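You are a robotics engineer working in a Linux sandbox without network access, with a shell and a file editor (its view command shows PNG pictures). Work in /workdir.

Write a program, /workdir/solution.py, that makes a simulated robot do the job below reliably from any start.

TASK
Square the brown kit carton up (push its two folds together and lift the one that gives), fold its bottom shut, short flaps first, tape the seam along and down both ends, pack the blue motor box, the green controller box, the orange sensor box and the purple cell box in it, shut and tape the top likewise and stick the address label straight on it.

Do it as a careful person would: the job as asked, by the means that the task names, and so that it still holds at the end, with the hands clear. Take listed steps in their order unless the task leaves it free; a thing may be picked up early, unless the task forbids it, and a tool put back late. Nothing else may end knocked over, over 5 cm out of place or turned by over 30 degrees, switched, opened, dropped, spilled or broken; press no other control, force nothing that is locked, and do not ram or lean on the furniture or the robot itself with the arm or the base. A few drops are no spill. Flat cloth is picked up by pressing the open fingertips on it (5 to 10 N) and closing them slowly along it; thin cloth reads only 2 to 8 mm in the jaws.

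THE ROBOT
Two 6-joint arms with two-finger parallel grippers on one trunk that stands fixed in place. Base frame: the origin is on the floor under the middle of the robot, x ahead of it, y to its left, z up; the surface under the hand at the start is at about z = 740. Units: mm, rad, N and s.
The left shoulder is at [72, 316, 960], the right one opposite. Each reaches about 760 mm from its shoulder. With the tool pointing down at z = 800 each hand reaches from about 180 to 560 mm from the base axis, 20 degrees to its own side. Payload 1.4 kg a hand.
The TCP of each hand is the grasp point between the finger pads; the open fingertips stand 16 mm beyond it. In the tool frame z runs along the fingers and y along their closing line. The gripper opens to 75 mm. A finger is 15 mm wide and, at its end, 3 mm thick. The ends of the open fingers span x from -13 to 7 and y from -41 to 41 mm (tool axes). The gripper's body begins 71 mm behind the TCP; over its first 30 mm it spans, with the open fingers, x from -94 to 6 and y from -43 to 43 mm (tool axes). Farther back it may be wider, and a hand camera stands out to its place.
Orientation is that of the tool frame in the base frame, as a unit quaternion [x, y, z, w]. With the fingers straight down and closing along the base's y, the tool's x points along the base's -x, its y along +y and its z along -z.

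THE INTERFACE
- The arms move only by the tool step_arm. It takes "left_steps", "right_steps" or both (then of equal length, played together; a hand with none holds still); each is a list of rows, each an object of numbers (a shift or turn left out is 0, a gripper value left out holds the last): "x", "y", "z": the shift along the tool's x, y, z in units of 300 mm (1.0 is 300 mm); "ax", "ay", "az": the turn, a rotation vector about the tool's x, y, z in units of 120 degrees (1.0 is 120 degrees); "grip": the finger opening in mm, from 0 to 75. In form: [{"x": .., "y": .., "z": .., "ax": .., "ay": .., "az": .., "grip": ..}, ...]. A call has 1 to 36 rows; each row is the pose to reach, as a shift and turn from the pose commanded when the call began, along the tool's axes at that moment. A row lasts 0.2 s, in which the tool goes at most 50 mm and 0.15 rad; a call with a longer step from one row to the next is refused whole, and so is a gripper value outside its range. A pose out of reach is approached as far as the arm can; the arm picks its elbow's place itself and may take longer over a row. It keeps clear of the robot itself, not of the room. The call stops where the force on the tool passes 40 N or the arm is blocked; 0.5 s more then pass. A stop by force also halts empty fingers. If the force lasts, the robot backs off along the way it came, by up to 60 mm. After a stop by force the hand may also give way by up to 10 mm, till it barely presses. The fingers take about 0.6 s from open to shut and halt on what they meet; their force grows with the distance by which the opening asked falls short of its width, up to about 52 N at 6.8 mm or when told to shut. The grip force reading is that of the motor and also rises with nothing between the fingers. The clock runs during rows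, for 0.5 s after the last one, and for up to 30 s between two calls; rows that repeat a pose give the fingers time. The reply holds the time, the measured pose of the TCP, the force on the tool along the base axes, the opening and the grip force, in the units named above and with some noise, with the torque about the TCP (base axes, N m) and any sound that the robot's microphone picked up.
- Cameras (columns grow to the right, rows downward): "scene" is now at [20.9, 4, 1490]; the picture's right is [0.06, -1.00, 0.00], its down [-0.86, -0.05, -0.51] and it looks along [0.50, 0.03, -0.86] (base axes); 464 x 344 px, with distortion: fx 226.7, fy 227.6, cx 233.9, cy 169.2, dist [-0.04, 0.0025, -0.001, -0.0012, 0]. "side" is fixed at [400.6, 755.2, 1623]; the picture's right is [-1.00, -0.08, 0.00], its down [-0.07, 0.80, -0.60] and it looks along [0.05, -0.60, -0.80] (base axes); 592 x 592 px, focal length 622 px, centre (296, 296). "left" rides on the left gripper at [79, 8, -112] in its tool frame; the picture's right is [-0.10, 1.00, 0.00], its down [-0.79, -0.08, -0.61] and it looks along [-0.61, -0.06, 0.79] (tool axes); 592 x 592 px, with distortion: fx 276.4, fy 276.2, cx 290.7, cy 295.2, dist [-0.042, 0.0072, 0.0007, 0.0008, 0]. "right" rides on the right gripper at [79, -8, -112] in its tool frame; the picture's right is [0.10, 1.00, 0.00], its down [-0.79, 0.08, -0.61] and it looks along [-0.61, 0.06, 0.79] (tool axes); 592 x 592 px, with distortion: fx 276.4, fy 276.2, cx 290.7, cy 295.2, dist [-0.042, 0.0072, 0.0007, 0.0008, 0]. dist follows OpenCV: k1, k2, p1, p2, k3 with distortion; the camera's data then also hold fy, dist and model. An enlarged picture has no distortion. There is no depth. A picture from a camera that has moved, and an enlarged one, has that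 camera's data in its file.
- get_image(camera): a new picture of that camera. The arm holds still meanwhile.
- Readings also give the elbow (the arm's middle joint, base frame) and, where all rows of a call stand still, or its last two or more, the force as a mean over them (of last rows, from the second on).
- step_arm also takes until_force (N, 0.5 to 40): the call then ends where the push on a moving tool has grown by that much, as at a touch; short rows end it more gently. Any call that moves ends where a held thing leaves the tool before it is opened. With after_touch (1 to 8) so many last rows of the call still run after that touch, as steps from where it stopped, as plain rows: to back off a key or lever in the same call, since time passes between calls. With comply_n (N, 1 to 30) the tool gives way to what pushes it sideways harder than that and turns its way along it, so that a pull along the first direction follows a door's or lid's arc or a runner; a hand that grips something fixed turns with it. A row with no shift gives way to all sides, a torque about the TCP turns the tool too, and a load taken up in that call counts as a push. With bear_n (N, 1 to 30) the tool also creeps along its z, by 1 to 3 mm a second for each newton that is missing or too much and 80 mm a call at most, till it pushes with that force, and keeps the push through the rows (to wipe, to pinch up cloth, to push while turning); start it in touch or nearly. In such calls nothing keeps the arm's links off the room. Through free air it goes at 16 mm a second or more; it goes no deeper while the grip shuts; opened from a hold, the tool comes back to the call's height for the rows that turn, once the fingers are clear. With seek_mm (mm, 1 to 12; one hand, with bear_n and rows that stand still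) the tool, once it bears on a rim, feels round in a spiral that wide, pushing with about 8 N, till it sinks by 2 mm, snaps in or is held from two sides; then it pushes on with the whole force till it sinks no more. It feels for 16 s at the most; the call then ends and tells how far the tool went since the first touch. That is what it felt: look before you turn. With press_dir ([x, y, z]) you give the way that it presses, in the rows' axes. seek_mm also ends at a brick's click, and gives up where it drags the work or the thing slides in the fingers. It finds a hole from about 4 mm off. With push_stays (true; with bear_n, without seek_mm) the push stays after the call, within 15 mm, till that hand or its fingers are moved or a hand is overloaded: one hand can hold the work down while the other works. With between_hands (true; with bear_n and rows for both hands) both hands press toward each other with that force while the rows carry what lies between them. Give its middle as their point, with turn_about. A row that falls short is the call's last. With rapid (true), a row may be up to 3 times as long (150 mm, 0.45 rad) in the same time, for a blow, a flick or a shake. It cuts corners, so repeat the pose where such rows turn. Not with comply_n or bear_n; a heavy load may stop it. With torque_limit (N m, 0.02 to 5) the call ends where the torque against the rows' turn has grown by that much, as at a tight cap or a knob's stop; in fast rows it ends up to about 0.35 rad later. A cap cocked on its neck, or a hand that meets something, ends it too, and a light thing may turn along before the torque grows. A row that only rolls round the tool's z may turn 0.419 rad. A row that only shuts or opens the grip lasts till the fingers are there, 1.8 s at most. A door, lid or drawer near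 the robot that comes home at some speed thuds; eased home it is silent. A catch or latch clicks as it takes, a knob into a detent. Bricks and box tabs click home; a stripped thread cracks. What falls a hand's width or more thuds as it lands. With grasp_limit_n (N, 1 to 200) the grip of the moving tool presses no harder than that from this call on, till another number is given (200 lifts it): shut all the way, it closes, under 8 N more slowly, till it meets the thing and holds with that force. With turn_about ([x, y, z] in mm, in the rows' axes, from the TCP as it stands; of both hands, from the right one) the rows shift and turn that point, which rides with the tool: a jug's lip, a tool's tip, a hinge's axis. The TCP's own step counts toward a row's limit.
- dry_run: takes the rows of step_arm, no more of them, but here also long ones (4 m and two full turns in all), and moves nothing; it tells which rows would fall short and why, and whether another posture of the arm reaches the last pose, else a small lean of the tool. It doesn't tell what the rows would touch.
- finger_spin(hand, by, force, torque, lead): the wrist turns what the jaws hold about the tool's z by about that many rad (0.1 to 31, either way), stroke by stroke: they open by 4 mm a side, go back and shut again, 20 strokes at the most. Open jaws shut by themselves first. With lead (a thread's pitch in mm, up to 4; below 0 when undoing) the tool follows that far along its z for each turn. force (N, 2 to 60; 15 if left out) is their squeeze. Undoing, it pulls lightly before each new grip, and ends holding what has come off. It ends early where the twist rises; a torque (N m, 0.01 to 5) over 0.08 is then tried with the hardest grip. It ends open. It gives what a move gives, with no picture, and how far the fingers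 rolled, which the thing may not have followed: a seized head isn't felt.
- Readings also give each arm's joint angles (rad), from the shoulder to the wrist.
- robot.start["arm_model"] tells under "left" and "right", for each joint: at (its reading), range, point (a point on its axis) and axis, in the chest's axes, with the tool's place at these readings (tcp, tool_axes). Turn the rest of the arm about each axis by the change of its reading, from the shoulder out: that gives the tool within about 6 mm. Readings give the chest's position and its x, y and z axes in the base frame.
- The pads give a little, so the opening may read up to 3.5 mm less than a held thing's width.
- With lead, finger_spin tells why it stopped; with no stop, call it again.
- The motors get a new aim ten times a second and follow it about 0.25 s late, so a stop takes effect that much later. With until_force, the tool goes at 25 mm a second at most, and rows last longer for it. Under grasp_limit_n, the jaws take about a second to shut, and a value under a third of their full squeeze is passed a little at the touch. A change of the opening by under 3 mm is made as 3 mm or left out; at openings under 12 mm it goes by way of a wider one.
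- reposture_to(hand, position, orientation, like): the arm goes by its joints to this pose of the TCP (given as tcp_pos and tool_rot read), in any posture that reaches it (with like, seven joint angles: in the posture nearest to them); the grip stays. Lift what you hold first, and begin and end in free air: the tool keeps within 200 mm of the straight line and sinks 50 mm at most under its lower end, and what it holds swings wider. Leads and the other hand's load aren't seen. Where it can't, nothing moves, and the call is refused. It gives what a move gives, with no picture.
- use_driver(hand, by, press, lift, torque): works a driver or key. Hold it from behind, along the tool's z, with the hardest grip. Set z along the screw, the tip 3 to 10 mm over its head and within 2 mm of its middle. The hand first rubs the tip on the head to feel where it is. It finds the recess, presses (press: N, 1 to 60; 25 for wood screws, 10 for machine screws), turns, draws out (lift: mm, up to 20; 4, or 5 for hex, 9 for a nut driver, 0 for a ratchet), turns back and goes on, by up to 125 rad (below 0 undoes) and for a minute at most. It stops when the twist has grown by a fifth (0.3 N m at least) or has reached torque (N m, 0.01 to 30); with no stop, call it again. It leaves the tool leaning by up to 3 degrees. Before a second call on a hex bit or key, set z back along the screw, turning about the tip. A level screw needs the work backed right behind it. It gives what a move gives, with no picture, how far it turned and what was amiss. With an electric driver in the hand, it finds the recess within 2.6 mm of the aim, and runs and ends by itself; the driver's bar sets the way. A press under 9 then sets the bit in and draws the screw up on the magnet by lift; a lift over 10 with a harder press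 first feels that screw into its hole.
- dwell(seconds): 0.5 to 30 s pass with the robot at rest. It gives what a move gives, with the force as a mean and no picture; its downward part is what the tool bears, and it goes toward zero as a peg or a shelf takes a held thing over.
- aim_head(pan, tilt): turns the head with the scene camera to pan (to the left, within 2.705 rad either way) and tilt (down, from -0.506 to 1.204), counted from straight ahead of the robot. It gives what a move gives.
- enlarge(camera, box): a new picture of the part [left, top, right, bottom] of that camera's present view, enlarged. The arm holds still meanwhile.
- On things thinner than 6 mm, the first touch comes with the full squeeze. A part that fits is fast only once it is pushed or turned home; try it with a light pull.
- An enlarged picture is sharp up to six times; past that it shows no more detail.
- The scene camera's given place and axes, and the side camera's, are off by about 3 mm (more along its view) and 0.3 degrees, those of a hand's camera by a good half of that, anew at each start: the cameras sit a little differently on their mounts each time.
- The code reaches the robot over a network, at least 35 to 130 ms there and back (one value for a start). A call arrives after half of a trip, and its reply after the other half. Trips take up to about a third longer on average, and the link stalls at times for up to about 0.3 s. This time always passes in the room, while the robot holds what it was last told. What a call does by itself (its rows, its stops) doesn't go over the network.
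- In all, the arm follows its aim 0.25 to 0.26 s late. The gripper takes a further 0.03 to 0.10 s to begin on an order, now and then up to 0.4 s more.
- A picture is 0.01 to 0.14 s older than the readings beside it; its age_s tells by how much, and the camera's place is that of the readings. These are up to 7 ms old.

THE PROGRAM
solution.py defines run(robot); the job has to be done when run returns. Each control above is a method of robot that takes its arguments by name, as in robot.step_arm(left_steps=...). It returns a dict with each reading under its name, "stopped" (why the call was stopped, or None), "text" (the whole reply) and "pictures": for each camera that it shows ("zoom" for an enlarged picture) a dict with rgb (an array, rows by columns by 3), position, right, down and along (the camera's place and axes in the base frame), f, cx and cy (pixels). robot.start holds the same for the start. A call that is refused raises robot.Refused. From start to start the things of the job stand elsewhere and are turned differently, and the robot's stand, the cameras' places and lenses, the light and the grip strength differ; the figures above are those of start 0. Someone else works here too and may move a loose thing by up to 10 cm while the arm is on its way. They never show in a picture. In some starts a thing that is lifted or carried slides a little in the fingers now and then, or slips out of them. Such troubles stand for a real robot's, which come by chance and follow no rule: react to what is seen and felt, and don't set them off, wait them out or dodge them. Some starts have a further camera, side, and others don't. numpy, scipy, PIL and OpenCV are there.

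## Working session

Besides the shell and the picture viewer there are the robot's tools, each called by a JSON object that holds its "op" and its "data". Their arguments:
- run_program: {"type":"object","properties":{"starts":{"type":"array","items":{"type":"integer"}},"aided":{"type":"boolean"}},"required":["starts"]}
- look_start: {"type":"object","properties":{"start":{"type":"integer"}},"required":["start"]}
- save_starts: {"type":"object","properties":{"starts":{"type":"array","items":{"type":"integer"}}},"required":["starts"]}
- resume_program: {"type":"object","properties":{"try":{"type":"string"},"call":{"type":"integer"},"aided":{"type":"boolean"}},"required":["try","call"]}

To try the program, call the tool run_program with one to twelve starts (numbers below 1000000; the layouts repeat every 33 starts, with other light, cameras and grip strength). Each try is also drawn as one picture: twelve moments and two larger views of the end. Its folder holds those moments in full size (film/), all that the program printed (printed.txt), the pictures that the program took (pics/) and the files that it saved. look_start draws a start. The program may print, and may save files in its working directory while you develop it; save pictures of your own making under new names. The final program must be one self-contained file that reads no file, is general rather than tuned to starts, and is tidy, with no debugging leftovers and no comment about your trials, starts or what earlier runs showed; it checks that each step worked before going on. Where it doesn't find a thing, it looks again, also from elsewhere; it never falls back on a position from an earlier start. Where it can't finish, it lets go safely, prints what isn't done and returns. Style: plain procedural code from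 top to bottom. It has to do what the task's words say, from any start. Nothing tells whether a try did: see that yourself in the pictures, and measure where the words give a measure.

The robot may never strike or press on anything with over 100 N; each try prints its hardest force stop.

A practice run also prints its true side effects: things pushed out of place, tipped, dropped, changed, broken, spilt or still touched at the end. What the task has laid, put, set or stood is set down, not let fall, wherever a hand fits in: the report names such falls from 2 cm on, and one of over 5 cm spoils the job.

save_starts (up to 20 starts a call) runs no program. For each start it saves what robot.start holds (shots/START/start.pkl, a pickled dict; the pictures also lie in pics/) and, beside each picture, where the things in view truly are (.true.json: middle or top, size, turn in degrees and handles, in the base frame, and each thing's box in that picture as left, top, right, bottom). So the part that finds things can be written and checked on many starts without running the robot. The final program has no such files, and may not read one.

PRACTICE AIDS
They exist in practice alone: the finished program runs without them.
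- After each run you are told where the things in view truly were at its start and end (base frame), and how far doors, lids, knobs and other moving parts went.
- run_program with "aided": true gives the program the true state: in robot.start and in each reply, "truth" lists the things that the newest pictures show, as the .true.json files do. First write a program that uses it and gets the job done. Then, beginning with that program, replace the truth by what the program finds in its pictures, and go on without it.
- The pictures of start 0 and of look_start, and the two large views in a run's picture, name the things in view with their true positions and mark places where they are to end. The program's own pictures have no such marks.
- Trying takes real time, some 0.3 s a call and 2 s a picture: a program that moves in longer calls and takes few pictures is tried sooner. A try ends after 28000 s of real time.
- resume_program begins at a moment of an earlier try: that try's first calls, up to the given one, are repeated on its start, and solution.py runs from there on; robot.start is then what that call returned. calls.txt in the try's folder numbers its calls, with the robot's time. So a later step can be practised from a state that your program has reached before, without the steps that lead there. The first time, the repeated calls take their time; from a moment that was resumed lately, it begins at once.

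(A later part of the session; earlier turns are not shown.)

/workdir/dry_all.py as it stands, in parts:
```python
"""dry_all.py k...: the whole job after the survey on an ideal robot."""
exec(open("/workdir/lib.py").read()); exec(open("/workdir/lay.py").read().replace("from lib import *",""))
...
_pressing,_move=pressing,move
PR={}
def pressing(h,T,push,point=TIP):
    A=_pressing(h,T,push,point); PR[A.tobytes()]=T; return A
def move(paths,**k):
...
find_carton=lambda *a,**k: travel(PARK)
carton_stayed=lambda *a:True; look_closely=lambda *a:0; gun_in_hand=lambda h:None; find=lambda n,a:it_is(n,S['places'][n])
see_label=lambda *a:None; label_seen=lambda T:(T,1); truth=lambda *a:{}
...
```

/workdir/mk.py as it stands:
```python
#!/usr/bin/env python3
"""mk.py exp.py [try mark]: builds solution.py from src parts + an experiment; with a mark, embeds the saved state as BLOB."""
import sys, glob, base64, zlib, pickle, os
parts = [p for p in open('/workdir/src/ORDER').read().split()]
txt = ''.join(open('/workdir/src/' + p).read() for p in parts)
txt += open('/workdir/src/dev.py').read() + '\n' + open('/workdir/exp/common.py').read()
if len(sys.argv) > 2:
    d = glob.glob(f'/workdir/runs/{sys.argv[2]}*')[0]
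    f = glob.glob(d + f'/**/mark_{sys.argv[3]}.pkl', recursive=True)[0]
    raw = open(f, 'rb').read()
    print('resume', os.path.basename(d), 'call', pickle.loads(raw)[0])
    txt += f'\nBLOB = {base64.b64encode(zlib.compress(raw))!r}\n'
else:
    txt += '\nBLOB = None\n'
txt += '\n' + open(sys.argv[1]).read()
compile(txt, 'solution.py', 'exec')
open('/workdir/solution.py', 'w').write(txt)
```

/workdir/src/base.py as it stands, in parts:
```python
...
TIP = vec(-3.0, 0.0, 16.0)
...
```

```bash
cd /workdir && python3 - <<'E'
s=open('dry_all.py').read()
s=s.replace("def pressing(h,T,push,point=TIP):\n    A=_pressing(h,T,push,point)","def pressing(h,T,push,point=TIP,most=175.0):\n    A=_pressing(h,T,push,point,most)")
s=s.replace("gun_in_hand=lambda h:None","core_in_hand=lambda h:None")
open('dry_all.py','w').write(s)
E
cat lib.py | head -30; timeout 550 python3 dry_all.py 3 2>&1 | tail -40
```

```text
import glob,pickle,os,sys,json
from PIL import Image
for p in open('/workdir/src/ORDER').read().split(): exec(compile(open('/workdir/src/'+p).read(),p,'exec'))
np.set_printoptions(precision=1, suppress=True, linewidth=170)
def grid(ims,cols,size,out='/workdir/v/a.png'):
    ims=[cv2.resize(np.ascontiguousarray(i),(size,int(size*i.shape[0]/i.shape[1])),interpolation=cv2.INTER_AREA) for i in ims]
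    h=max(i.shape[0] for i in ims); W=np.zeros((h*((len(ims)+cols-1)//cols),size*cols,3),np.uint8)
    for k,i in enumerate(ims): W[h*(k//cols):h*(k//cols)+i.shape[0],size*(k%cols):size*(k%cols+1)]=i
    Image.fromarray(W).save(out)
def tr(start,name):
    for t in start['truth']:
        if t['name'].replace('brown kit ','')==name: return t
DEV={}
for _n in ('note','report','report_thing','show','snap','tell','film','mark','tipsnap','trace'): globals()[_n]=lambda *a,**k: None
== layout 3
   gun to [ 389.2 -349.6   60. ] 8.2
   turn lying [384.  60. -76.  90.] [400.   0. -90.  90.] 33.2
   beyond reach left [322.8 191.4 846.1] [ -6.1  23.5 175.1 -75.1  22.9 -85. ]
   beyond reach left [325.  182.7 846.1] [ -3.1  26.3 175.2 -81.7  25.5 -81. ]
   beyond reach left [321.8 175.6 850.4] [ -2.4  26.2 175.  -82.   23.5 -81.1]
   bring [400.   0. -90.  90.] [430.   0. -22.  90.] 25.0
   slide [400.   0. -90.  90.] [430.   0. -22.  90.] left [-1, -1, 40] 25.0
   turn bottom up [430.   0. -22.  90.] [420.  -25.   -3.2  90. ] 35.0
   turn on end [420.  -25.   -3.2  90. ] [420.   0.   0.  90.] 36.0
   bring [ 420.    0. -180.   90.] [ 400.    0. -105.   90.] 12.4
   slide [ 420.    0. -180.   90.] [ 400.    0. -105.   90.] right [-1, 1, 40] 25.0
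   pick blue 0 0 0 12.0
   pick green 0 0 0 6.0
   pick orange 0 -8 0 7.2
   pick purple 0 -16 0 5.7
   bring [ 400.    0. -105.   90.] [430.   0. -22.  90.] 25.0
   slide [ 400.    0. -105.   90.] [430.   0. -22.  90.] left [-1, -1, 40] 25.0
   gun to [ 541.6 -349.6   -5. ] 8.2
   pinch (15, 25) 25.0
   slide till [430.   0. -22.  90.] [420.  20.  32.  90.] 25.0
   tips upright [430.   0. -22.  90.] [420.  20.  32.  90.] {'left': (np.float64(25.0), (0, 0, -40)), 'right': (np.float64(25.0), (0, 0, -40))}
   The carton is packed, taped and labelled.
   sim 494 s, calls 261, real 22
```

```bash
cd /workdir && cat src/carton.py src/turn.py
```

```text
# ---------------------------------------------------------------- finding the squared carton

STANCES = {"lying": rot(X, 0), "bottom up": rot(X, -90), "bottom away": rot(X, 180), "upright": rot(X, 90), "on end": rot(Y, -90) @ rot(X, -90)}
SHORT_FLAPS, LONG_FLAPS = ("left", "right"), ("front", "back")
BOTTOM, TOP = -1, 1
HALF = vec(LONG / 2 + CARD, SHORT / 2 + CARD)


def carton_pose(stance, x):
    """The pose of the carton's middle from its x, y, turn and the angle between its walls."""
    lying = CARD + SHORT / 2 * math.sin(math.radians(x[3]))
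    height = {"bottom up": HIGH_WALL / 2 + 77, "upright": (HIGH_WALL + CARD) / 2, "on end": HALF[0]}.get(stance, lying)
    return pose([x[0], x[1], TABLE + height], rot(Z, x[2]) @ STANCES[stance])


def mouth(stance, x):
    """The middle of the carton's upper opening, the way along its seam (to the right or ahead) and the way across it."""
    return carton_pose(stance, x)[:3, 3] + HIGH_WALL / 2 * Z, *heading(x[2])


def heading(yaw):
    u = rot(Z, yaw) @ X
    return u, np.cross(Z, u)


def tube(stance, x, flaps=None):
    a = math.radians(x[3])
    foot = pose([-SHORT / 2 * math.cos(a), 0, -CARD - SHORT / 2 * math.sin(a)])
    return panels(carton_pose(stance, x) @ foot, x[3], S["flaps"] if flaps is None else flaps)


def carton_is(stance, x):
    S["carton"] = stance, np.array(x, float)
    S["things"]["carton"] = list(tube(stance, x).values())


def carton_room(stance, x, flaps=None):
    """How near the carton would be to the other things, and to slipping off the table."""
    spots = np.array([[a, b, 0] for a in np.linspace(-1, 1, 5) for b in (-1, 1)])
    points = np.vstack([at(T, spots * half) for T, half in tube(stance, x, flaps).values()])
    free = distance(np.pad(points, ((0, 0), (0, 1))), blocks_but(("table", "carton")))
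    return min(free, x[0] - S["edge"] - 45 - 45 * abs(math.sin(math.radians(x[2]))))


def silhouette(pic, blocks, scale):
    mask = np.zeros([n // scale for n in pic["rgb"].shape[:2]], np.uint8)
    for px in project(pic, pic["C"], np.array([at(T, CORNERS * half) for T, half in blocks]).reshape(-1, 8, 3)):
        cv2.fillConvexPoly(mask, cv2.convexHull(np.int32(((px + 0.5) / scale - 0.5) * 8)), 1, shift=3)
    return mask > 0


def climb(score, x, steps, rounds=4):
    """Climbs to the best score near x with ever finer steps."""
    x, best = np.array(x, float), score(x)
    for size in 0.5 ** np.arange(rounds):
        for _ in range(12):
            before = best
            for d in np.diag(steps)[np.flatnonzero(steps)] * size:
                for trial in (x + d, x - d):
                    value = score(trial)
                    if value > best:
                        x, best = trial, value
                        break
            if best == before:
                break
    return x, best


def match_carton(pic, stance, flaps, x, widely):
    """The carton's numbers that fit a picture's brown best, and the share of its outline that is seen there."""
    h, w = pic["rgb"].shape[:2]
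    floor = pose([S["edge"] - 145, 0, TABLE]), vec(150, 700, 0)
    wood = silhouette(pic, [floor] + [(T, half + (15, 15, 0)) for T, half in S["things"]["board"] + S["things"]["easel"]], 1)
    brown = np.clip((brownness(pic) - 0.05) / 0.015, -1, np.where(wood, 0.15, 1)) * ~pic["hidden"]
    brown = cv2.resize(brown, (w // 2, h // 2), interpolation=cv2.INTER_AREA)

    def blocks(x):
        return list(tube(stance, x, flaps).values())

    def score(x):
        return brown[silhouette(pic, blocks(x), 2)].sum() if 1 < x[3] < 136 else -1e9

    starts = [np.array(x, float)]
    if widely:
        starts += [x + vec(a, b, c, 0) for a in (-70, 70) for b in (-70, 70) for c in (-40, 0, 40)]
    if widely and not flaps:
        starts += [vec(*s[:3], angle) for s in starts[:1] + starts[2::3] for angle in (4, 40)]
    x = max((climb(score, s, (16, 16, 8, 0 if flaps else 12), 3) for s in starts), key=lambda c: c[1])[0]
    x, [(good, count)] = fit([pic], lambda x: ([pic["C"]], blocks(x)), x, (10, 10, 5, 1 if flaps else 8), (8, 5, 3, 3), near=2.3)
    return x, good / max(1, count)


def carton_picture(span):
    pic = picture("scene", vec(*S["carton"][1][:2], TABLE + 110) + CORNERS * (span - 40, span, 110))
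    note("carton", (pic, *S["carton"], dict(S["flaps"])))
    return pic


def find_carton(stances=(), folds=()):
    """Looks for the carton with the hands out of the way; it may also have one of some other stances, or its flaps folded otherwise."""
    travel(PARK)
    stance, x = S["carton"]
    shapes = [(stance, S["flaps"])] + [(other, S["flaps"]) for other in stances] + [(stance, {**S["flaps"], **fold}) for fold in folds]
    for tilt, span in ((None, 230), (0.95, 400), (1.15, 400)):
        if tilt:
            call("aim_head", pan=0.0, tilt=tilt)
            picture("scene")
        pic = carton_picture(span)
        found = [(*match_carton(pic, *shapes[0], x, span > 230), *shapes[0])]
        if found[0][1] < 0.75:
            found += [(*match_carton(pic, *shape, x, True), *shape) for shape in shapes]
        seen, share, standing, flaps = max(found, key=lambda f: f[1] - 0.002 * abs(f[0][2] - x[2]))
        report(standing, seen, share)
        if share > 0.6:
            S["flaps"] = flaps
            return carton_is(standing, seen)
    raise Trouble("I can't find the carton")


def folded(walls, end, angle):
    return {(wall, end): angle for wall in walls}


def carton_stayed(within=6.0):
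    """Looks past the hands whether the carton is still where it was; if not, finds it anew."""
    stance, x = S["carton"]
    pic = carton_picture(230)
    seen, [(good, count)] = fit([pic], lambda x: ([pic["C"]], list(tube(stance, x).values())), x, (6, 6, 3, 0.5), (10, 6, 3, 3), near=2.3)
    print(f"[{DEV['n']}] stayed {seen-x} {good}/{count}")
    if good >= 0.6 * count and np.abs((seen - x) * (1, 1, 2, 0)).max() < within:
        return True
    find_carton()
    return False


def easiest(choices, ease, enough=10.0):
    """The first of some choices that is easy enough, or else the easiest."""
    best = -math.inf, None
    for choice in choices:
        best = max(best, (ease(choice), choice), key=lambda b: b[0])
        if best[0] >= enough:
            break
    return best


def ease_of(keys, opening, but=("carton",), pressed=None):
    """How much room the hands' poses leave, in mm, to the other things and, also as commanded when pressing, to the ends of their reach."""
    reach = 120 * min(reach_margin(h, poses + (pressed or {}).get(h, [])) for h, poses in keys.items())
    if reach < 3:
        return reach - 50
    return min(reach, *(room(h, poses, opening, but) for h, poses in keys.items()))


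def by_hand(steps):
    return {h: [step[h] for step in steps] for h in steps[0]}


def together(steps, **options):
    return move(by_hand(steps), **options)


def back_off(hands=HANDS):
    """Takes the hands off whatever they press on, back along the fingers and up."""
    now = {h: where(h) for h in hands}
    move(now, speed=120)
    for h, T in now.items():
        away = [shifted(T, d) for d in (45 * Z - 35 * T[:3, 2], 25 * Z - 25 * T[:3, 2], 30 * Z, -30 * T[:3, 2], 0 * Z)]
        now[h] = easiest(away, lambda T: reach_margin(h, [T]), 0.02)[1]
    move(now, speed=120)


# ---------------------------------------------------------------- turning the carton over

HEEL = vec(-10, 0, 16)


def squeeze_pose(point, inward, dip):
    """Both fingertips on an end wall, their line dip off the upright; the fingers stay nearly level, as they slide otherwise."""
    slant = max(math.radians(64), math.acos(min(1.0, 0.22 / math.sin(math.radians(np.clip(dip, 5, 90))))))
    ahead = np.cross(Z, inward) * -np.sign(inward[1])
    d = math.cos(math.radians(dip)) * ahead - math.sin(math.radians(dip)) * Z
    return tip_pose(point, tool_axes(math.cos(slant) * d + math.sin(slant) * inward, -inward), HEEL)


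def bearing(p):
    """The way from between the shoulders to a place, in degrees; both arms reach alike across it."""
    return math.degrees(math.atan2(p[1], p[0] - 60))


TURNS = {"lying": ("bottom up", -90, 90), "bottom up": ("on end", 0, -90), "on end": ("upright", 0, -90)}
SQUEEZE = 14.0


def plan_turn(stance, x, goal, facing, spot):
    """A quarter turn between the hands, which take the carton at a spot so far ahead of and above its middle, turn it to face
    a way, tip it over and set it down at goal. Gives how easy that is, the hands' poses along it, and the carton's numbers after it."""
    then, yaw, angle = TURNS[stance]
    skew = (x[2] - yaw - facing + 90) % 180 - 90
    level = pose(carton_pose(stance, x)[:3, 3], rot(Z, facing + skew))
    corners = np.vstack([at(inv(level) @ T, CORNERS * half) for T, half in tube(stance, x).values()])
    half, after = HALF[int(yaw == 0)], vec(*goal, facing + yaw, 90)

    def hold(hand, dip, t, straight=1.0, gap=0.0, push=0.0, up=0.0):
        R = rot(Z, facing + skew * (1 - straight)) @ rot(Y, angle * t)
        middle = vec(*(x[:2] + (t + straight) / 2 * (goal - x[:2])), TABLE + up - (corners @ R[2]).min())
        middle -= np.sign(angle) * t * up * heading(facing)[0]
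        own = np.interp(straight, (0, 1), (np.clip(facing + skew, *sorted((bearing(x) / 2 - 4, bearing(x) / 2 + 4))), facing))
        inward, front = -SIDE[hand] * R[:, 1], -SIDE[hand] * rot(Z, own) @ Y
        shear = spot[1] / math.tan(math.radians(x[3])) if push == 0 and t == 0 and stance == "lying" else 0
        point = middle + R @ vec(spot[0], -shear, spot[1]) - (half + gap + 20 * np.linalg.norm(inward - front)) * inward
        return pressing(hand, squeeze_pose(point, front, dip), push * inward + 0.03 * up * Z, HEEL)

    def dip_at(hand, t):
        for dip in range(120, 83, -6) if (angle < 0) == (t == 0) else range(15, 52, 6):
            if all(reach_margin(hand, [hold(hand, dip, t, *how)]) > least
                   for least, *how in ((0.04, t, 35, 0, 15), (0.04, 1, 0, 0, 25), (-0.025, 1, 0, SQUEEZE, -6 * t), (-0.025, 1, 0, SQUEEZE, 25))):
                return dip

    ends = {h: (dip_at(h, 0), dip_at(h, 1)) for h in HANDS}
    if None in ends["left"] + ends["right"]:
        return -1000, None, None
    sweep = np.sign(angle) * min(80, *(abs(b - a) for a, b in ends.values()))

    def both(t, straight=1.0, **how):
        return {h: hold(h, (sum(ends[h]) - sweep) / 2 + sweep * t, t, straight, **how) for h in HANDS}

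    keys = [both(0, 0, gap=20), both(0), both(1), both(1, gap=20)]
    free = min(12, carton_room(then, after) - 5, *(room(h, [k[h] for k in keys], 40, ["carton"]) for h in HANDS))
    return free + min(0.3 * abs(sweep), 2 * (abs(sweep) - 64)), both, after


def turning(both):
    """The hands' poses for a quarter turn, in its parts: beside the carton, taking it up, tipping it, setting it down, letting go."""
    return ([both(0, 0, gap=35, up=15), both(0, 0, gap=18)],
            [both(0, 0), both(0, 0, push=0.6 * SQUEEZE), both(0, 0.5, push=0.6 * SQUEEZE), both(0, push=SQUEEZE), both(0, push=SQUEEZE, up=25)],
            [both(t, push=SQUEEZE, up=25) for t in np.linspace(0, 1, 7)[1:]],
            [both(1, push=SQUEEZE * 0.7, up=-6)],
            [both(1), both(1, gap=35, up=15)])


def best_turn(stance, x):
    spots = {"lying": [(-32, 10), (-32, 30)], "bottom up": [(30, 33)], "on end": [(31, 28), (31, 10)]}[stance]
    plans = []
    for dx, dy, share, spot in itertools.product((0, -20, 25, 50), (0, -25, 25), (0.3, 0.8), spots):
        goal = vec(420 + dx, dy)
        score, both, after = plan_turn(stance, x, goal, share * bearing(goal), spot)
        if both:
            plans.append((score - 0.04 * math.hypot(dx, dy), both, after))
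    for score, both, after in sorted(plans, key=lambda plan: -plan[0]):
        parts = turning(both)
        if min(reach_margin(h, poses) for h, poses in by_hand(sum(parts, [])).items()) > -0.04:
            return score, parts, after
    return -1000, None, None


def quarter_turn():
    """Tips the carton over between the hands to its next stance; where that isn't easy, slides it to the middle instead."""
    stance, x = S["carton"]
    score, parts, after = best_turn(stance, x)
    print('turn',stance,x,after,score)
    yaw = TURNS[stance][1] + 180 * round((x[2] - TURNS[stance][1]) / 180)
    middle = easiest([vec(a, b, yaw, x[3]) for a in (450, 430) for b in (0, -20, 20)], lambda x: carton_room(stance, x), 25)[1]
    if parts is None or (score < 15 and np.abs(middle - x).max() > 30):
        return slide_with_tips(middle)
    beside, up, over, down, off = parts
    travel(beside[0], grips={h: 40 for h in HANDS})
    if not carton_stayed(9):
        return
    move(beside[1], speed=120)
    settle(beside[1], 2.5)
    together(up, speed=80); show('lifted'); film('li')
    together(over, speed=120); show('turned'); film('tu')
    together(down, speed=60); show('down'); film('do')
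    together(off, speed=100)
    carton_is(TURNS[stance][0], after)
    find_carton([stance])


def tip_over(stance):
    for _ in range(9):
        if S["carton"][0] == stance:
            return
        quarter_turn()
        mark(S["carton"][0].replace(' ','_'))
    raise Trouble("I can't turn the carton over")


def slide(goal):
    """Pinches a standing long flap near one end and slides the carton over the table with it."""
    stance, x = S["carton"]

    def hold(side, end, lean, t):
        o, u, w = mouth(stance, x + t * (goal - x))
        return pose(o + side * (SHORT + CARD) / 2 * w + end * 60 * u + 54 * Z, rot(w, end * lean) @ tool_axes(-Z, end * u))

    def ease(choice):
        hand, *how = choice
        ways = [hold(*how, t) for t in np.linspace(0, 1, 5)]
        return min(40, ease_of({hand: ways + [shifted(T, 55 * Z) for T in ways[::4]]}, 50)) - abs(how[2] - 40) / 4

    score, (hand, *how) = easiest(itertools.product(HANDS, (-1, 1), (-1, 1), (40, 48, 20)), ease, 40)
    print('slide',x,goal,hand,how,score)
    if score < -20:
        if np.abs(goal - x).max() < 15:
            raise Trouble("the carton is out of the hands' reach")
        return slide((x + goal) / 2)
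    first, last = hold(*how, 0), hold(*how, 1)
    travel({**PARK, hand: shifted(first, 55 * Z)}, grips={hand: 50})
    if not carton_stayed(10):
        return
    move({hand: first}, speed=120)
    settle({hand: first}, 3)
    move({}, grips={hand: 0}, grasp_limit_n=25); show('pinched',[hand])
    if width(hand) > 1:
        move({hand: [hold(*how, t) for t in np.linspace(0, 1, 7)[1:]]}, speed=110, turn=0.6)
        settle({hand: last}, 3); show('slid',[hand])
        carton_is(stance, goal)
    move({}, grips={hand: 40})
    move({hand: shifted(S["aim"][hand], 55 * Z)})
    find_carton()


def bring_carton(ease, xs, yaws):
    """Slides the standing carton to the nearest place where a step is easy, if it isn't where it stands."""
    stance, x = S["carton"]

    def easy(x):
        free = carton_room(stance, x) - 5
        return free - 30 if free < -5 else min(free, ease(x))

    x = x - vec(0, 0, 180 * round((x[2] - yaws[0]) / 180), 0)
    carton_is(stance, x)
    places = sorted((vec(*p, x[3]) for p in itertools.product(xs, range(-80, 121, 20), yaws)),
                    key=lambda p: np.linalg.norm((p - x)[:2]) + 3 * abs(p[0] - xs[0]) + 5 * abs(p[2] - yaws[0]))
    if min(yaws) - 3 < x[2] < max(yaws) + 3 and easy(x) > 6:
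        return
    best, goal = easiest(places, easy, 11)
    print('bring',x,goal,best)
    for _ in range(5):
        x = S["carton"][1]
        if np.abs((x - goal) * (1, 1, 2, 0)).max() < 25 and easy(x) > min(best - 5, 3):
            return
        slide(goal)
    if easy(S["carton"][1]) < -30:
        raise Trouble("I can't slide the carton to where I can work on it")
```

```bash
cd /workdir && cat src/flaps.py src/pack.py src/label.py
```

```text
# ---------------------------------------------------------------- folding flaps

def on_flap(hinge, inward, angle, R, radius=None):
    """A fingertip on the outside of a flap that is folded in by an angle: the tool's pose, and the ways into and along the flap."""
    a = math.radians(angle)
    along, into = math.cos(a) * Z + math.sin(a) * inward, math.cos(a) * inward - math.sin(a) * Z
    radius = radius or np.interp(angle, (-45, 0, 35, 60, 90), (75, 57, 62, 60, 54))
    return tip_pose(hinge + radius * along - np.interp(angle, (110, 165), (4, 11)) * into, R), np.array([into, along])


def on_short_flaps(o, u, w, angle):
    return {h: on_flap(o - SIDE[h] * (LONG + CARD) / 2 * u - CARD * Z + 12 * w, SIDE[h] * u, angle,
                       from_side(h, u, np.interp(angle, (110, 165), (30, 11)), 12)) for h in HANDS}


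def on_long_flaps(o, u, w, angle):
    R = {"left": rot(Z, 25) @ from_side("left", -w, 55, 0), "right": from_side("right", -w, 50, 0)}
    return {h: on_flap(o - 10 * u + SIDE[h] * (SHORT + CARD) / 2 * w, -SIDE[h] * w, angle, R[h]) for h in HANDS}


def pushing(step, push=0.0, up=0.0):
    return {h: pressing(h, shifted(T, up * Z), push * ways[0]) for h, (T, ways) in step.items()}


def shortfall(hand, T, tip, ways):
    """How far a point of the tool lags behind its place along some ways, in mm and as the pushes in N that would make up for it."""
    lag = ways @ (at(T, tip) - at(where(hand), tip))
    softness = np.array([ways @ (at(pressing(hand, T, way, tip), tip) - at(T, tip)) for way in ways])
    return lag, np.linalg.solve(softness.T, lag)


def fold(step, angles, push):
    """Both hands fold their flaps in, equally hard and as hard as the creases turn out to need; gives that push, or None if they stick."""
    slip = dict.fromkeys(HANDS, 0.5)
    for angle in angles:
        share = min(1.0, angle / 15)
        for _ in range(4):
            if move({h: pressing(h, T, vec(share * push, share * slip[h]) @ ways) for h, (T, ways) in step(angle).items()}, speed=110):
                return None
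            lags = {h: shortfall(h, T, TIP, ways) for h, (T, ways) in step(angle).items()}
            if DEV.get('film')==2: snap('s','side',vec(420,0,900),420)
            tell('%d %.1f '%(angle,push)+str({h[0]:(lags[h][0].round().tolist(),round(float(slip[h]),1)) for h in HANDS}))
            if share < 1:
                break
            if push == 13 and sum(lag[0] for lag, _ in lags.values()) > 22:
                return None
            push = float(np.clip(push + 0.4 * sum(need[0] for _, need in lags.values()), 3, 13))
            slip = {h: np.clip(slip[h] + 0.6 * lags[h][1][1], -2, 3) for h in HANDS}
            if max(lag.max() for lag, _ in lags.values()) < (8 if angle < 80 else 12):
                break
    return push


def short_flaps_ease(stance, x):
    steps = [(on_short_flaps(*mouth(stance, x), angle), *how) for angle, *how in ((-35, 0, 50), (-35, 0, 0), (20, 7, 0), (86, 7, 0), (150, 6, 0), (60, 0, 70))]
    return ease_of(by_hand([pushing(step, 0, up) for step, _, up in steps]), 40, pressed=by_hand([pushing(*step) for step in steps]))


def fold_short_flaps(end, seconds):
    """Folds both short flaps well past level and holds them there, so that they spring back to level. Tells whether they went in."""
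    stance = S["carton"][0]
    bring_carton(lambda x: short_flaps_ease(stance, x), (410, 390, 430, 370, 450), (-90, -80, -100, -110))
    frame = mouth(*S["carton"])

    def step(angle):
        return on_short_flaps(*frame, angle)

    travel(pushing(step(-35), 0, 50), grips={h: 40 for h in HANDS})
    if not carton_stayed():
        return False
    together([pushing(step(-35)), pushing(step(-12))], speed=100)
    push = fold(step, (6, 20, 35, 50), 5.5)
    if push:
        move({}, grips={h: 0 for h in HANDS})
        push = fold(step, (68, 86, 105, 125), push)
    if push:
        together([pushing(step(angle), push) for angle in (138, 150)], speed=110); film('deep')
        call("dwell", seconds=seconds)
        together([pushing(step(138)), pushing(step(120)), pushing(step(95)), pushing(step(60), 0, 20), pushing(step(60), 0, 70)], speed=120)
        S["flaps"].update(folded(SHORT_FLAPS, end, 92))
    else:
        back_off()
    find_carton(folds=[] if push else [folded(SHORT_FLAPS, end, 45)]); film('short')
    return bool(push)


def finger_across(o, u, w, beyond, push, up=0.0, along=-45.0):
    """The left fingers lying nearly flat over the left long flap, their tips so far beyond the seam."""
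    T = tip_pose(o + along * u - beyond * w + (2 + up) * Z, rot(Z, 25) @ from_side("left", -w, 70, 0), EDGE)
    return pressing("left", T, -push * Z, EDGE, 126)


def long_flaps_ease(stance, x):
    frame = mouth(stance, x)
    steps = [(on_long_flaps(*frame, angle), *how) for angle, *how in ((-28, 0, 40), (-28, 0, 0), (18, 10, 0), (90, 10, 0))]
    keys, pressed = by_hand([pushing(step, 0, up) for step, _, up in steps]), by_hand([pushing(*step) for step in steps])
    keys["left"].append(finger_across(*frame, -48, 0, 0, 10))
    pressed["left"] += [finger_across(*frame, 20, 20), finger_across(*frame, -48, 20, 0, 10)]
    return ease_of(keys, 70, pressed=pressed)


def fold_long_flaps(end):
    """Folds both long flaps down; the left fingers end across the seam and hold them there. Tells whether that worked."""
    o, u, w = mouth(*S["carton"])

    def step(angle):
        return on_long_flaps(o, u, w, angle)

    together([pushing(step(-28)), pushing(step(-10))], speed=100)
    push = fold(step, (6, 18, 30), 7.8)
    if push:
        S["flaps"].update(folded(LONG_FLAPS, end, 45))
        push = fold(step, (43, 58, 74, 90), push)
    aside = on_flap(o + 40 * u - (SHORT + CARD) / 2 * w, w, 90, step(90)["right"][0][:3, :3], 50)[0]
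    held = (push and not move({"left": finger_across(o, u, w, -28, push + 4), "right": pressing("right", aside, -(push + 2) * Z)}, speed=80)
            and not move({"left": [finger_across(o, u, w, -14, push - 1, 9), finger_across(o, u, w, 20, min(4, push - 3), 16), finger_across(o, u, w, 20, min(20, 2 * push + 4))]}, speed=80))
    tip = at(where("left"), EDGE) - o; show('both'); print('tip',tip@u,tip@w,tip[2])
    if not held or tip @ w > -7 or tip[2] > 12:
        back_off()
        find_carton(folds=[folded(LONG_FLAPS, end, angle) for angle in (0, 20, 45)])
        return False
    T = where("right")
    move({"right": [T, shifted(T, 25 * Z - 25 * w), shifted(T, 70 * Z - 110 * w)]}, speed=150)
    S["flaps"].update(folded(WALLS, end, 90))
    carton_is(*S["carton"])
    return True


# ---------------------------------------------------------------- packing

# For each box: where it goes along the carton (toward the hand's camera), in which row (1: away from the robot),
# how far from its middle it is held, and how far the hand leans away from its camera.
SLOTS = {"blue": (-35, 1, 24, 0), "green": (-39, -1, 28, 0), "orange": (47, 1, -16, 13), "purple": (47, -1, -17, 13)}
FLOOR = TABLE + 2 * CARD


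def box_hold(name, lean=0.0, roll=0.0):
    """The tool's pose in the frame of a box that it holds across."""
    return pose([SLOTS[name][2], 0, BOXES[name][0][2]], rot(X, roll) @ rot(Y, -SLOTS[name][3] - lean) @ tool_axes(-Z, X))


def leant(T, lean):
    """A pose of the left hand with the fingers turned so far away from the shoulder."""
    return pose(T[:3, 3], rot(np.cross(T[:3, 3] - (60, 300, 0), Z), lean) @ T[:3, :3])


def way_in(name, x):
    """The tool's poses from over the carton down to a box's place. For the far row the hand leans away from the wall,
    so that the box lands on its inner edge; for the near row it stays upright, so that the wrist clears the far flap."""
    along, row, _, pitch = SLOTS[name]
    frame, half = pose([x[0], x[1], FLOOR], rot(Z, x[2])), BOXES[name][0]
    side = row * np.sign(frame[:3, 1] @ (frame[:3, 3] - (60, 300, 0)))
    across, slope = (45, 25) if row > 0 else (15, -3)
    edge = vec(0, -side * half[1], -half[2])
    last = pose(vec(along, side * across, 3) + edge * (1, 1, 0), rot(X, side * slope)) @ pose(-edge) @ box_hold(name)
    middle = shifted(last, vec(1.5 * pitch - 1.5, side * 0.8 * slope, 0) - last[:3, 3] * (1, 1, 0))
    way = []
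    for up, most in ((185, 30), (140, 16), (95, 4)):
        choices = [leant(frame @ shifted(middle, up * Z), lean) for lean in np.linspace(0, most, 5)]
        way.append(max(choices, key=lambda T: min(0.12, reach_margin("left", [T]))))
    return way + [frame @ T for T in (shifted(middle, 62 * Z), shifted(last, 42 * Z), last)]


def packing_ease(x):
    return min(120 * reach_margin("left", way_in(name, x)) for name in SLOTS)


def pick_box(name):
    """Takes a box across with the left hand and lifts it; tells whether the hand holds it."""
    half = BOXES[name][0]

    def ease(how):
        T = S["places"][name] @ pose(0 * Z, rot(Z, how[0])) @ box_hold(name, *how[1:])
        return ease_of({"left": [T, shifted(T, 60 * Z)]}, 75, (name, "table"))

    tilts = sorted(itertools.product((0, -8, 8, -16, 16, -24, 24), (0, -7, 7, -14, 14, -21, 21)), key=lambda t: math.hypot(t[0], 1.5 * t[1]))
    score, (turn, lean, roll) = easiest([(turn, *tilt) for tilt in tilts for turn in (0, 180)], ease, 7)
    print('pick',name,turn,lean,roll,score)
    if score < -20:
        raise Trouble(f"the {name} box is out of reach")
    hold = pose(0 * Z, rot(Z, turn)) @ box_hold(name, lean, roll)
    travel({"left": shifted(S["places"][name] @ hold, 60 * Z), "right": PARK["right"]}, grips={"left": 75}, hold=1)
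    if look_closely("left", name) > 18:
        return False
    T = S["places"][name] @ hold
    move({"left": [shifted(T, 30 * Z), T]}, speed=100)
    settle({"left": T}); show('at',['left'])
    if where("left")[2, 3] < T[2, 3] + 6:
        move({}, grips={"left": 0}, grasp_limit_n=18); show('gripped',['left'])
    if abs(width("left") - 2 * half[1]) > 6:
        move({}, grips={"left": 75})
        move({"left": shifted(T, 60 * Z)})
        return False
    del S["things"][name]
    holding("left", inv(hold), np.pad(CORNERS * half, ((0, 0), (0, 1))), 0.8)
    move({"left": shifted(T, 60 * Z)}, speed=120); film('lifted',T[:3,3],300)
    return True


def pack_box(name):
    """Puts a box into the carton; tells whether it is in."""
    thick = 2 * BOXES[name][0][1]
    if not pick_box(name):
        return False
    for _ in range(3):
        way = way_in(name, S["carton"][1])
        if width("left") < thick - 6 or travel({"left": way[0]}) or carton_stayed(4):
            break
    if width("left") > thick - 6:
        move({"left": way[1:3]}, speed=100)
        settle({"left": way[2]}); show('entering',['left']); film('entering',way[2][:3,3],380)
        move({"left": way[3:5]}, speed=80)
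        settle({"left": way[4]}, 2.5, 1)
        move({"left": shifted(way[5], S["aim"]["left"][:3, 3] - way[4][:3, 3])}, speed=80)
        settle({"left": way[5]}, 2.5, 1); show('in',['left']); film('in',way[-1][:3,3]+60*Z,380); tipsnap('in','left',290,290)
    packed = width("left") > thick - 6
    S["held"], S["load"] = {}, {}
    move({}, grips={"left": thick + 8})
    if packed:
        move({"left": way[-2::-1]}, speed=130); tipsnap('out','left',290,290); print([(n[:5],t['centre'],t['yaw'],t['tilt']) for n,t in truth().items() if n.endswith(' box')], way[-1]@inv(box_hold(name))[:,3])
    return packed


def pack():
    for name in SLOTS:
        for attempt in range(6):
            bring_carton(packing_ease, (400, 380, 420, 360, 440), (-105, -112, -120, -98))
            if pack_box(name):
                break
            if attempt or name not in S["things"]:
                find(name, round_about(S["places"][name], 250))
        else:
            raise Trouble(f"I can't get the {name} box into the carton")
        mark(name)
        find_carton()


# ---------------------------------------------------------------- the label

PINCH, FREE = -42.0, 98.0


def label_hold(slant, pitch):
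    """The tool's pose in the label's frame, with one finger over and one under its near end."""
    return tip_pose(vec(PINCH, -0.4 * slant, 0), rot(Y, pitch) @ rot(Z, slant) @ tool_axes(X, Y))


def pinch_ease(how):
    ways = [S["places"]["label"] @ pose(d) @ label_hold(*how) for d in ((0, 0, 0), (-30, 0, 0), (-40, 0, 90))]
    return min(ease_of({"right": ways}, 30, ["label"]), 12 + room("right", ways[:1], 30))


def label_place(x):
    """Where the label belongs: on the top's right half, along the seam."""
    o, u, w = mouth("upright", x)
    return pose(o - 33 * w + CARD / 2 * Z, rot(Z, x[2]))


def laying(x, slant, angle, up=0.0):
    """The tool's pose while the label slopes down at an angle from the fingers to the place of its far end."""
    return label_place(x) @ pose(rot(Y, angle) @ vec(-FREE, 0, 0) + (FREE, 0, up)) @ label_hold(slant, 30)


def on_label(hand, x, along, up, push=0.0):
    """A hand's fingertips on the label's middle line; the right ones lie across it."""
    P = label_place(x)
    R = leaning(-P[:3, 1], 0, 30) if hand == "right" else from_side("left", heading(-62)[0], 30, 0)
    return pressing(hand, tip_pose(at(P, (along, 0, up)), R, EDGE), -push * Z, EDGE)


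def laying_ease(x, slant):
    right = [laying(x, slant, 45, 35), laying(x, slant, 4), shifted(laying(x, slant, 4, 40), -70 * heading(x[2])[0]), on_label("right", x, 52, 40)]
    pressed = {"left": [on_label("left", x, 25, 0, 7)], "right": [on_label("right", x, along, 0, 8) for along in (-52, 52)]}
    return ease_of({"right": right, "left": [on_label("left", x, 25, 50)]}, 10, pressed=pressed)


def label_seen(T):
    """The label's pose near a pose as the head's camera shows it, and the share of it that is white."""
    pic = picture("scene", at(T, CORNERS * (110, 100, 20)))
    _, strength, light = colours(pic)
    free = ~pic["hidden"] | (light > np.percentile(light, 90))
    white = np.clip((0.07 - strength) / 0.03, -1, 1) * np.clip(light / np.percentile(light, 97) * 3 - 1, 0, 1) - 0.4
    seen, paper = match(pic, [T], [(CORNERS * LABEL, white * free)])
    note('label',(pic,T)); print(f"[{DEV['n']}] label seen",table_numbers(inv(T)@seen),share_of(white, paper)+0.4)
    return seen, share_of(white, paper) + 0.4


def take_label(how):
    """Pinches the label's near end and peels it off the feeder; tells whether the feeder is empty then."""
    L = S["places"]["label"]

    def hold(back, up=0.0):
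        return L @ pose([-back, 0, up]) @ label_hold(*how)

    travel({**PARK, "right": hold(40, 40)}, grips={"right": 30})
    seen = see_label(picture("scene", at(L, CORNERS * (150, 150, 40))), round_about(L, 170)); print('label before', seen is not None and table_numbers(inv(L)@seen))
    if seen is None or gap(seen, L)[0] > 10:
        if gap(find("label", round_about(L, 250)), L)[0] > 10:
            return False
        travel({"right": hold(40, 40)})
    move({"right": hold(30)}, speed=100)
    settle({"right": hold(30)}, 1.0)
    move({"right": shifted(S["aim"]["right"], 30 * L[:3, 0])}, speed=80)
    settle({"right": hold(0)})
    move({}, grips={"right": 0}, grasp_limit_n=20); show('pinched', ['right'])
    move({"right": hold(20, 10)}, speed=50)
    move({"right": hold(40, 90)}, speed=70)
    travel({"right": laying(S["carton"][1], how[0], 45, 35)}, hold=1)
    pic = picture("scene", at(L, CORNERS * (150, 150, 40))); note('feeder',pic)
    return see_label(pic, round_about(L, 170), pic["hidden"]) is None


def lay_label(slant):
    """Sets the label's far end down, lowers the rest after it, lets go of it and presses it on all along."""
    if not carton_stayed(5):
        slide = S["carton"][1] - vec(0, 0, 180 * round((S["carton"][1][2] - 35) / 180), 0)
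        carton_is("upright", slide)
        travel({"right": laying(slide, slant, 45, 35)})
    x = S["carton"][1]
    move({"right": laying(x, slant, 45, 8)}, speed=70)
    settle({"right": laying(x, slant, 45, 8)}); label_seen(label_place(x) @ pose([11, 0, 47], rot(Y, 43)))
    lag = S["aim"]["right"][:3, 3] - laying(x, slant, 45, 8)[:3, 3]
    move({"right": [shifted(laying(x, slant, angle), lag) for angle in (43, 35, 25, 15, 8, 4)]}, speed=60); show('laid',['right'])
    travel({"left": on_label("left", x, 25, 50)}, grips={"left": 0})
    move({"left": [on_label("left", x, 25, 8), on_label("left", x, 25, 0, 6)]}, speed=70)
    move({}, grips={"right": 8})
    T, u = S["aim"]["right"], heading(x[2])[0]
    move({"right": [shifted(T, -32 * u), shifted(T, 40 * Z - 70 * u)]}, speed=50); film('laid',label_place(x)[:3,3],300)
    back_off(["left"])
    travel({"left": PARK["left"], "right": on_label("right", x, 52, 40)}, grips={"right": 40})
    move({"right": [on_label("right", x, along, *dab) for along in np.linspace(52, -52, 9) for dab in ((12, 0), (0, 0), (0, 8), (0, 8), (0, 0), (12, 0))]}, speed=120)
    back_off(["right"])


def stick_label():
    holds = [(slant, pitch) for pitch in (25, 33, 41, 49) for slant in (15, 30, 0)]
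    places = [(a, b, yaw) for yaw in (32, 42, 52, 62) for a in (420, 400, 440) for b in (20, -10, 50, -40, -70)]
    for attempt in range(5):
        if attempt:
            find("label", round_about(S["places"]["label"], 250))
        score, how = easiest(holds, pinch_ease, 6); print('pinch',how,score)
        if score < -30:
            raise Trouble("the label is out of reach")
        slide_till(lambda x: laying_ease(x, how[0]), places); mark('faced')
        if not take_label(how):
            continue
        lay_label(how[0])
        find_carton()
        P = label_place(S["carton"][1])
        seen, share = label_seen(P)
        if share > 0.5 and (gap(seen, P)[0] > 25 or gap(seen, P)[1] > 0.15):
            raise Trouble("the label doesn't lie straight on the top")
        if share > 0.5:
            return
    raise Trouble("I can't get the label onto the carton")
```

```bash
cd /workdir && ./mk.py exp/full.py && cat exp/full.py
```

```text
def run(robot):
    begin(robot); DEV['film']=True
    work()
```

{"op": "run_program", "data": {"starts": [231,232,233,234,235,236,238,239,240,241,242,243], "aided": true}}

```text
start 231: the program ran to its end; ended at 434 s after 305 calls; force stops 0; side effects: none; picture: runs/093_start231/film.png
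truly, at the start (base frame, mm): brown kit carton middle [423.0, 109.0, 742.0], turned -75.0 degrees; blue motor box middle [461.0, 458.0, 762.0], turned -86.0 degrees; brown kit carton inside top [380.0, 98.0, 818.0], turned -75.0 degrees; green controller box middle [460.0, 358.0, 759.0], turned -93.0 degrees; orange sensor box middle [353.0, 456.0, 760.0], turned -95.0 degrees; purple cell box middle [353.0, 356.0, 759.0], turned -84.0 degrees; address label middle [563.0, -391.0, 815.0], turned -100.0 degrees; brown kit carton back bottom flap middle [375.0, -59.0, 751.0], turned to 0.0 degrees (shut 90.0, open 0.0); order board middle [404.0, 407.0, 744.0], turned -89.0 degrees; brown kit carton front bottom flap middle [337.0, 86.0, 742.0], turned to 0.0 degrees (shut 90.0, open 0.0); brown kit carton left bottom flap middle [332.0, 121.0, 748.0], turned to 0.0 degrees (shut 90.0, open 0.0); brown kit carton back wall middle [461.0, -36.0, 751.0], turned to 178.0 degrees (shut 90.0, open 0.0); brown kit carton left wall middle [414.0, 143.0, 748.0], turned to 2.0 degrees (shut 90.0, open 0.0); brown kit carton left top flap middle [496.0, 164.0, 748.0], turned to 0.0 degrees (shut 90.0, open 0.0); brown kit carton front top flap middle [509.0, 131.0, 742.0], turned to 0.0 degrees (shut 90.0, open 0.0); brown kit carton back top flap middle [547.0, -14.0, 751.0], turned to 0.0 degrees (shut 90.0, open 0.0)
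truly, at the end (base frame, mm): brown kit carton middle [380.0, -54.0, 866.0], turned -30.0 degrees; blue motor box middle [461.0, 458.0, 762.0], turned -86.0 degrees; brown kit carton inside top [418.0, 12.0, 911.0], turned -30.0 degrees; green controller box middle [460.0, 358.0, 759.0], turned -93.0 degrees; orange sensor box middle [353.0, 456.0, 760.0], turned -95.0 degrees; purple cell box middle [353.0, 356.0, 759.0], turned -84.0 degrees; address label middle [563.0, -391.0, 815.0], turned -100.0 degrees; red tape gun middle [333.0, -480.0, 769.0], turned 79.0 degrees; order board middle [404.0, 407.0, 744.0], turned -89.0 degrees
truly, parts that move: brown kit carton back bottom flap turns from 90 (shut) to 0 (open) degrees: 0 at the start, 0 to 90.5 on the way, 49.9 at the end; brown kit carton front bottom flap turns from 90 (shut) to 0 (open) degrees: 0 at the start, -0.7 to 90.5 on the way, 53.4 at the end; brown kit carton left bottom flap turns from 90 (shut) to 0 (open) degrees: 0 at the start, 0 to 157.6 on the way, 95.6 at the end; brown kit carton back wall turns from 90 (shut) to 0 (open) degrees: 178 at the start, 45 to 178 on the way, 92.6 at the end; brown kit carton left wall turns from 90 (shut) to 0 (open) degrees: 2 at the start, 2 to 135 on the way, 87.4 at the end; brown kit carton left top flap turns from 90 (shut) to 0 (open) degrees: 0 at the start, 0 to 0.9 on the way, 0.8 at the end; brown kit carton front top flap turns from 90 (shut) to 0 (open) degrees: 0 at the start, -0.1 to 1.3 on the way, -0.1 at the end; brown kit carton back top flap turns from 90 (shut) to 0 (open) degrees: 0 at the start, 0 to 1.3 on the way, 0.2 at the end

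start 232: the program ran to its end; ended at 766 s after 477 calls; force stops 0; side effects: none; picture: runs/093_start232/film.png
truly, at the start (base frame, mm): brown kit carton middle [475.0, 76.0, 742.0], turned -90.0 degrees; blue motor box middle [459.0, 272.0, 762.0], turned 161.0 degrees; brown kit carton inside top [430.0, 76.0, 818.0], turned -90.0 degrees; green controller box middle [367.0, 312.0, 759.0], turned 154.0 degrees; orange sensor box middle [499.0, 372.0, 760.0], turned 152.0 degrees; purple cell box middle [407.0, 411.0, 759.0], turned 163.0 degrees; address label middle [529.0, -417.0, 815.0], turned -76.0 degrees; brown kit carton back bottom flap middle [385.0, -74.0, 751.0], turned to 0.0 degrees (shut 90.0, open 0.0); brown kit carton front bottom flap middle [386.0, 76.0, 742.0], turned to 0.0 degrees (shut 90.0, open 0.0); order board middle [434.0, 344.0, 744.0], turned 158.0 degrees; brown kit carton left bottom flap middle [390.0, 111.0, 748.0], turned to 0.0 degrees (shut 90.0, open 0.0); brown kit carton back wall middle [474.0, -74.0, 751.0], turned to 178.0 degrees (shut 90.0, open 0.0); brown kit carton left wall middle [475.0, 111.0, 748.0], turned to 2.0 degrees (shut 90.0, open 0.0); brown kit carton back top flap middle [563.0, -74.0, 751.0], turned to 0.0 degrees (shut 90.0, open 0.0); brown kit carton right top flap middle [559.0, -109.0, 744.0], turned to -0.0 degrees (shut 90.0, open 0.0); red tape gun middle [480.0, -248.0, 769.0], turned -2.0 degrees
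truly, at the end (base frame, mm): brown kit carton middle [380.0, 88.0, 792.0], turned 23.0 degrees; blue motor box middle [370.0, 47.0, 760.0], turned 114.0 degrees; brown kit carton inside top [410.0, 17.0, 748.0], turned 23.0 degrees; green controller box middle [378.0, -9.0, 758.0], turned -70.0 degrees; orange sensor box middle [441.0, 76.0, 759.0], turned -68.0 degrees; purple cell box middle [466.0, 23.0, 758.0], turned -68.0 degrees; address label middle [425.0, -12.0, 845.0], turned -67.0 degrees; order board middle [434.0, 344.0, 744.0], turned 158.0 degrees; label feeder middle [554.0, -411.0, 777.0], turned -76.0 degrees
truly, parts that move: brown kit carton back bottom flap turns from 90 (shut) to 0 (open) degrees: 0 at the start, 0 to 90.5 on the way, 90 at the end; brown kit carton front bottom flap turns from 90 (shut) to 0 (open) degrees: 0 at the start, -0.6 to 90.5 on the way, 90 at the end; brown kit carton left bottom flap turns from 90 (shut) to 0 (open) degrees: 0 at the start, 0 to 156.4 on the way, 89.7 at the end; brown kit carton back wall turns from 90 (shut) to 0 (open) degrees: 178 at the start, 45 to 178 on the way, 92.6 at the end; brown kit carton left wall turns from 90 (shut) to 0 (open) degrees: 2 at the start, 2 to 135 on the way, 87.4 at the end; brown kit carton back top flap turns from 90 (shut) to 0 (open) degrees: 0 at the start, -0.3 to 90.4 on the way, 90.3 at the end; brown kit carton right top flap turns from 90 (shut) to 0 (open) degrees: -0 at the start, -0 to 152.4 on the way, 92.3 at the end; brown kit carton left top flap turns from 90 (shut) to 0 (open) degrees: 0 at the start, 0 to 155.8 on the way, 94.3 at the end

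start 233: the program ran to its end; ended at 730 s after 473 calls; force stops 0; side effects: camp label is still touched; picture: runs/093_start233/film.png
truly, at the start (base frame, mm): brown kit carton middle [495.0, 36.0, 742.0], turned -98.0 degrees; blue motor box middle [603.0, 323.0, 762.0], turned -88.0 degrees; brown kit carton inside top [450.0, 42.0, 818.0], turned -98.0 degrees; green controller box middle [599.0, 223.0, 759.0], turned -95.0 degrees; orange sensor box middle [495.0, 324.0, 760.0], turned -97.0 degrees; purple cell box middle [492.0, 224.0, 759.0], turned -86.0 degrees; address label middle [497.0, -458.0, 815.0], turned -84.0 degrees; brown kit carton back bottom flap middle [385.0, -100.0, 751.0], turned to 0.0 degrees (shut 90.0, open 0.0); brown kit carton right bottom flap middle [384.0, -136.0, 744.0], turned to -0.0 degrees (shut 90.0, open 0.0); brown kit carton front bottom flap middle [407.0, 48.0, 742.0], turned to 0.0 degrees (shut 90.0, open 0.0); brown kit carton left bottom flap middle [415.0, 82.0, 748.0], turned to 0.0 degrees (shut 90.0, open 0.0); brown kit carton back wall middle [473.0, -113.0, 751.0], turned to 178.0 degrees (shut 90.0, open 0.0); brown kit carton right wall middle [468.0, -148.0, 744.0], turned to 2.0 degrees (shut 90.0, open 0.0); brown kit carton left wall middle [499.0, 70.0, 748.0], turned to 2.0 degrees (shut 90.0, open 0.0); brown kit carton back top flap middle [561.0, -125.0, 751.0], turned to 0.0 degrees (shut 90.0, open 0.0); brown kit carton front top flap middle [582.0, 23.0, 742.0], turned to 0.0 degrees (shut 90.0, open 0.0)
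truly, at the end (base frame, mm): brown kit carton middle [379.0, 91.0, 792.0], turned 19.0 degrees; blue motor box middle [369.0, 58.0, 760.0], turned 108.0 degrees; brown kit carton inside top [404.0, 19.0, 748.0], turned 19.0 degrees; green controller box middle [384.0, 1.0, 757.0], turned 104.0 degrees; orange sensor box middle [441.0, 80.0, 759.0], turned 104.0 degrees; purple cell box middle [463.0, 21.0, 758.0], turned 110.0 degrees; address label middle [195.0, -499.0, 921.0], turned 0.0 degrees; label feeder middle [523.0, -456.0, 777.0], turned -85.0 degrees; red tape gun middle [474.0, -297.0, 769.0], turned -1.0 degrees
truly, parts that move: brown kit carton back bottom flap turns from 90 (shut) to 0 (open) degrees: 0 at the start, 0 to 90.5 on the way, 90 at the end; brown kit carton right bottom flap turns from 90 (shut) to 0 (open) degrees: -0 at the start, -0 to 162.9 on the way, 89.7 at the end; brown kit carton front bottom flap turns from 90 (shut) to 0 (open) degrees: 0 at the start, -1.2 to 90.6 on the way, 90 at the end; brown kit carton left bottom flap turns from 90 (shut) to 0 (open) degrees: 0 at the start, 0 to 160.4 on the way, 89.7 at the end; brown kit carton back wall turns from 90 (shut) to 0 (open) degrees: 178 at the start, 45 to 178 on the way, 92.5 at the end; brown kit carton right wall turns from 90 (shut) to 0 (open) degrees: 2 at the start, 2 to 135 on the way, 87.5 at the end; brown kit carton left wall turns from 90 (shut) to 0 (open) degrees: 2 at the start, 2 to 135 on the way, 87.5 at the end; brown kit carton back top flap turns from 90 (shut) to 0 (open) degrees: 0 at the start, -1.8 to 90.4 on the way, 90.4 at the end

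start 234: the program ran to its end; ended at 1030 s after 628 calls; force stops 1, the hardest at 40 N; side effects: none; picture: runs/093_start234/film.png
truly, at the start (base frame, mm): brown kit carton middle [384.0, 60.0, 742.0], turned -76.0 degrees; blue motor box middle [437.0, 393.0, 762.0], turned -172.0 degrees; brown kit carton inside top [341.0, 49.0, 818.0], turned -76.0 degrees; green controller box middle [337.0, 387.0, 759.0], turned -179.0 degrees; orange sensor box middle [428.0, 500.0, 760.0], turned 179.0 degrees; purple cell box middle [328.0, 494.0, 759.0], turned -170.0 degrees; address label middle [411.0, -463.0, 815.0], turned -71.0 degrees; label feeder middle [435.0, -454.0, 777.0], turned -71.0 degrees; red tape gun middle [405.0, -287.0, 769.0], turned -5.0 degrees; order board middle [382.0, 446.0, 744.0], turned -175.0 degrees; brown kit carton right bottom flap middle [347.0, -141.0, 744.0], turned to -0.0 degrees (shut 90.0, open 0.0); brown kit carton back bottom flap middle [335.0, -107.0, 751.0], turned to 0.0 degrees (shut 90.0, open 0.0); brown kit carton right wall middle [430.0, -120.0, 744.0], turned to 2.0 degrees (shut 90.0, open 0.0); brown kit carton back wall middle [421.0, -86.0, 751.0], turned to 178.0 degrees (shut 90.0, open 0.0); brown kit carton right top flap middle [512.0, -99.0, 744.0], turned to -0.0 degrees (shut 90.0, open 0.0); brown kit carton back top flap middle [507.0, -64.0, 751.0], turned to 0.0 degrees (shut 90.0, open 0.0)
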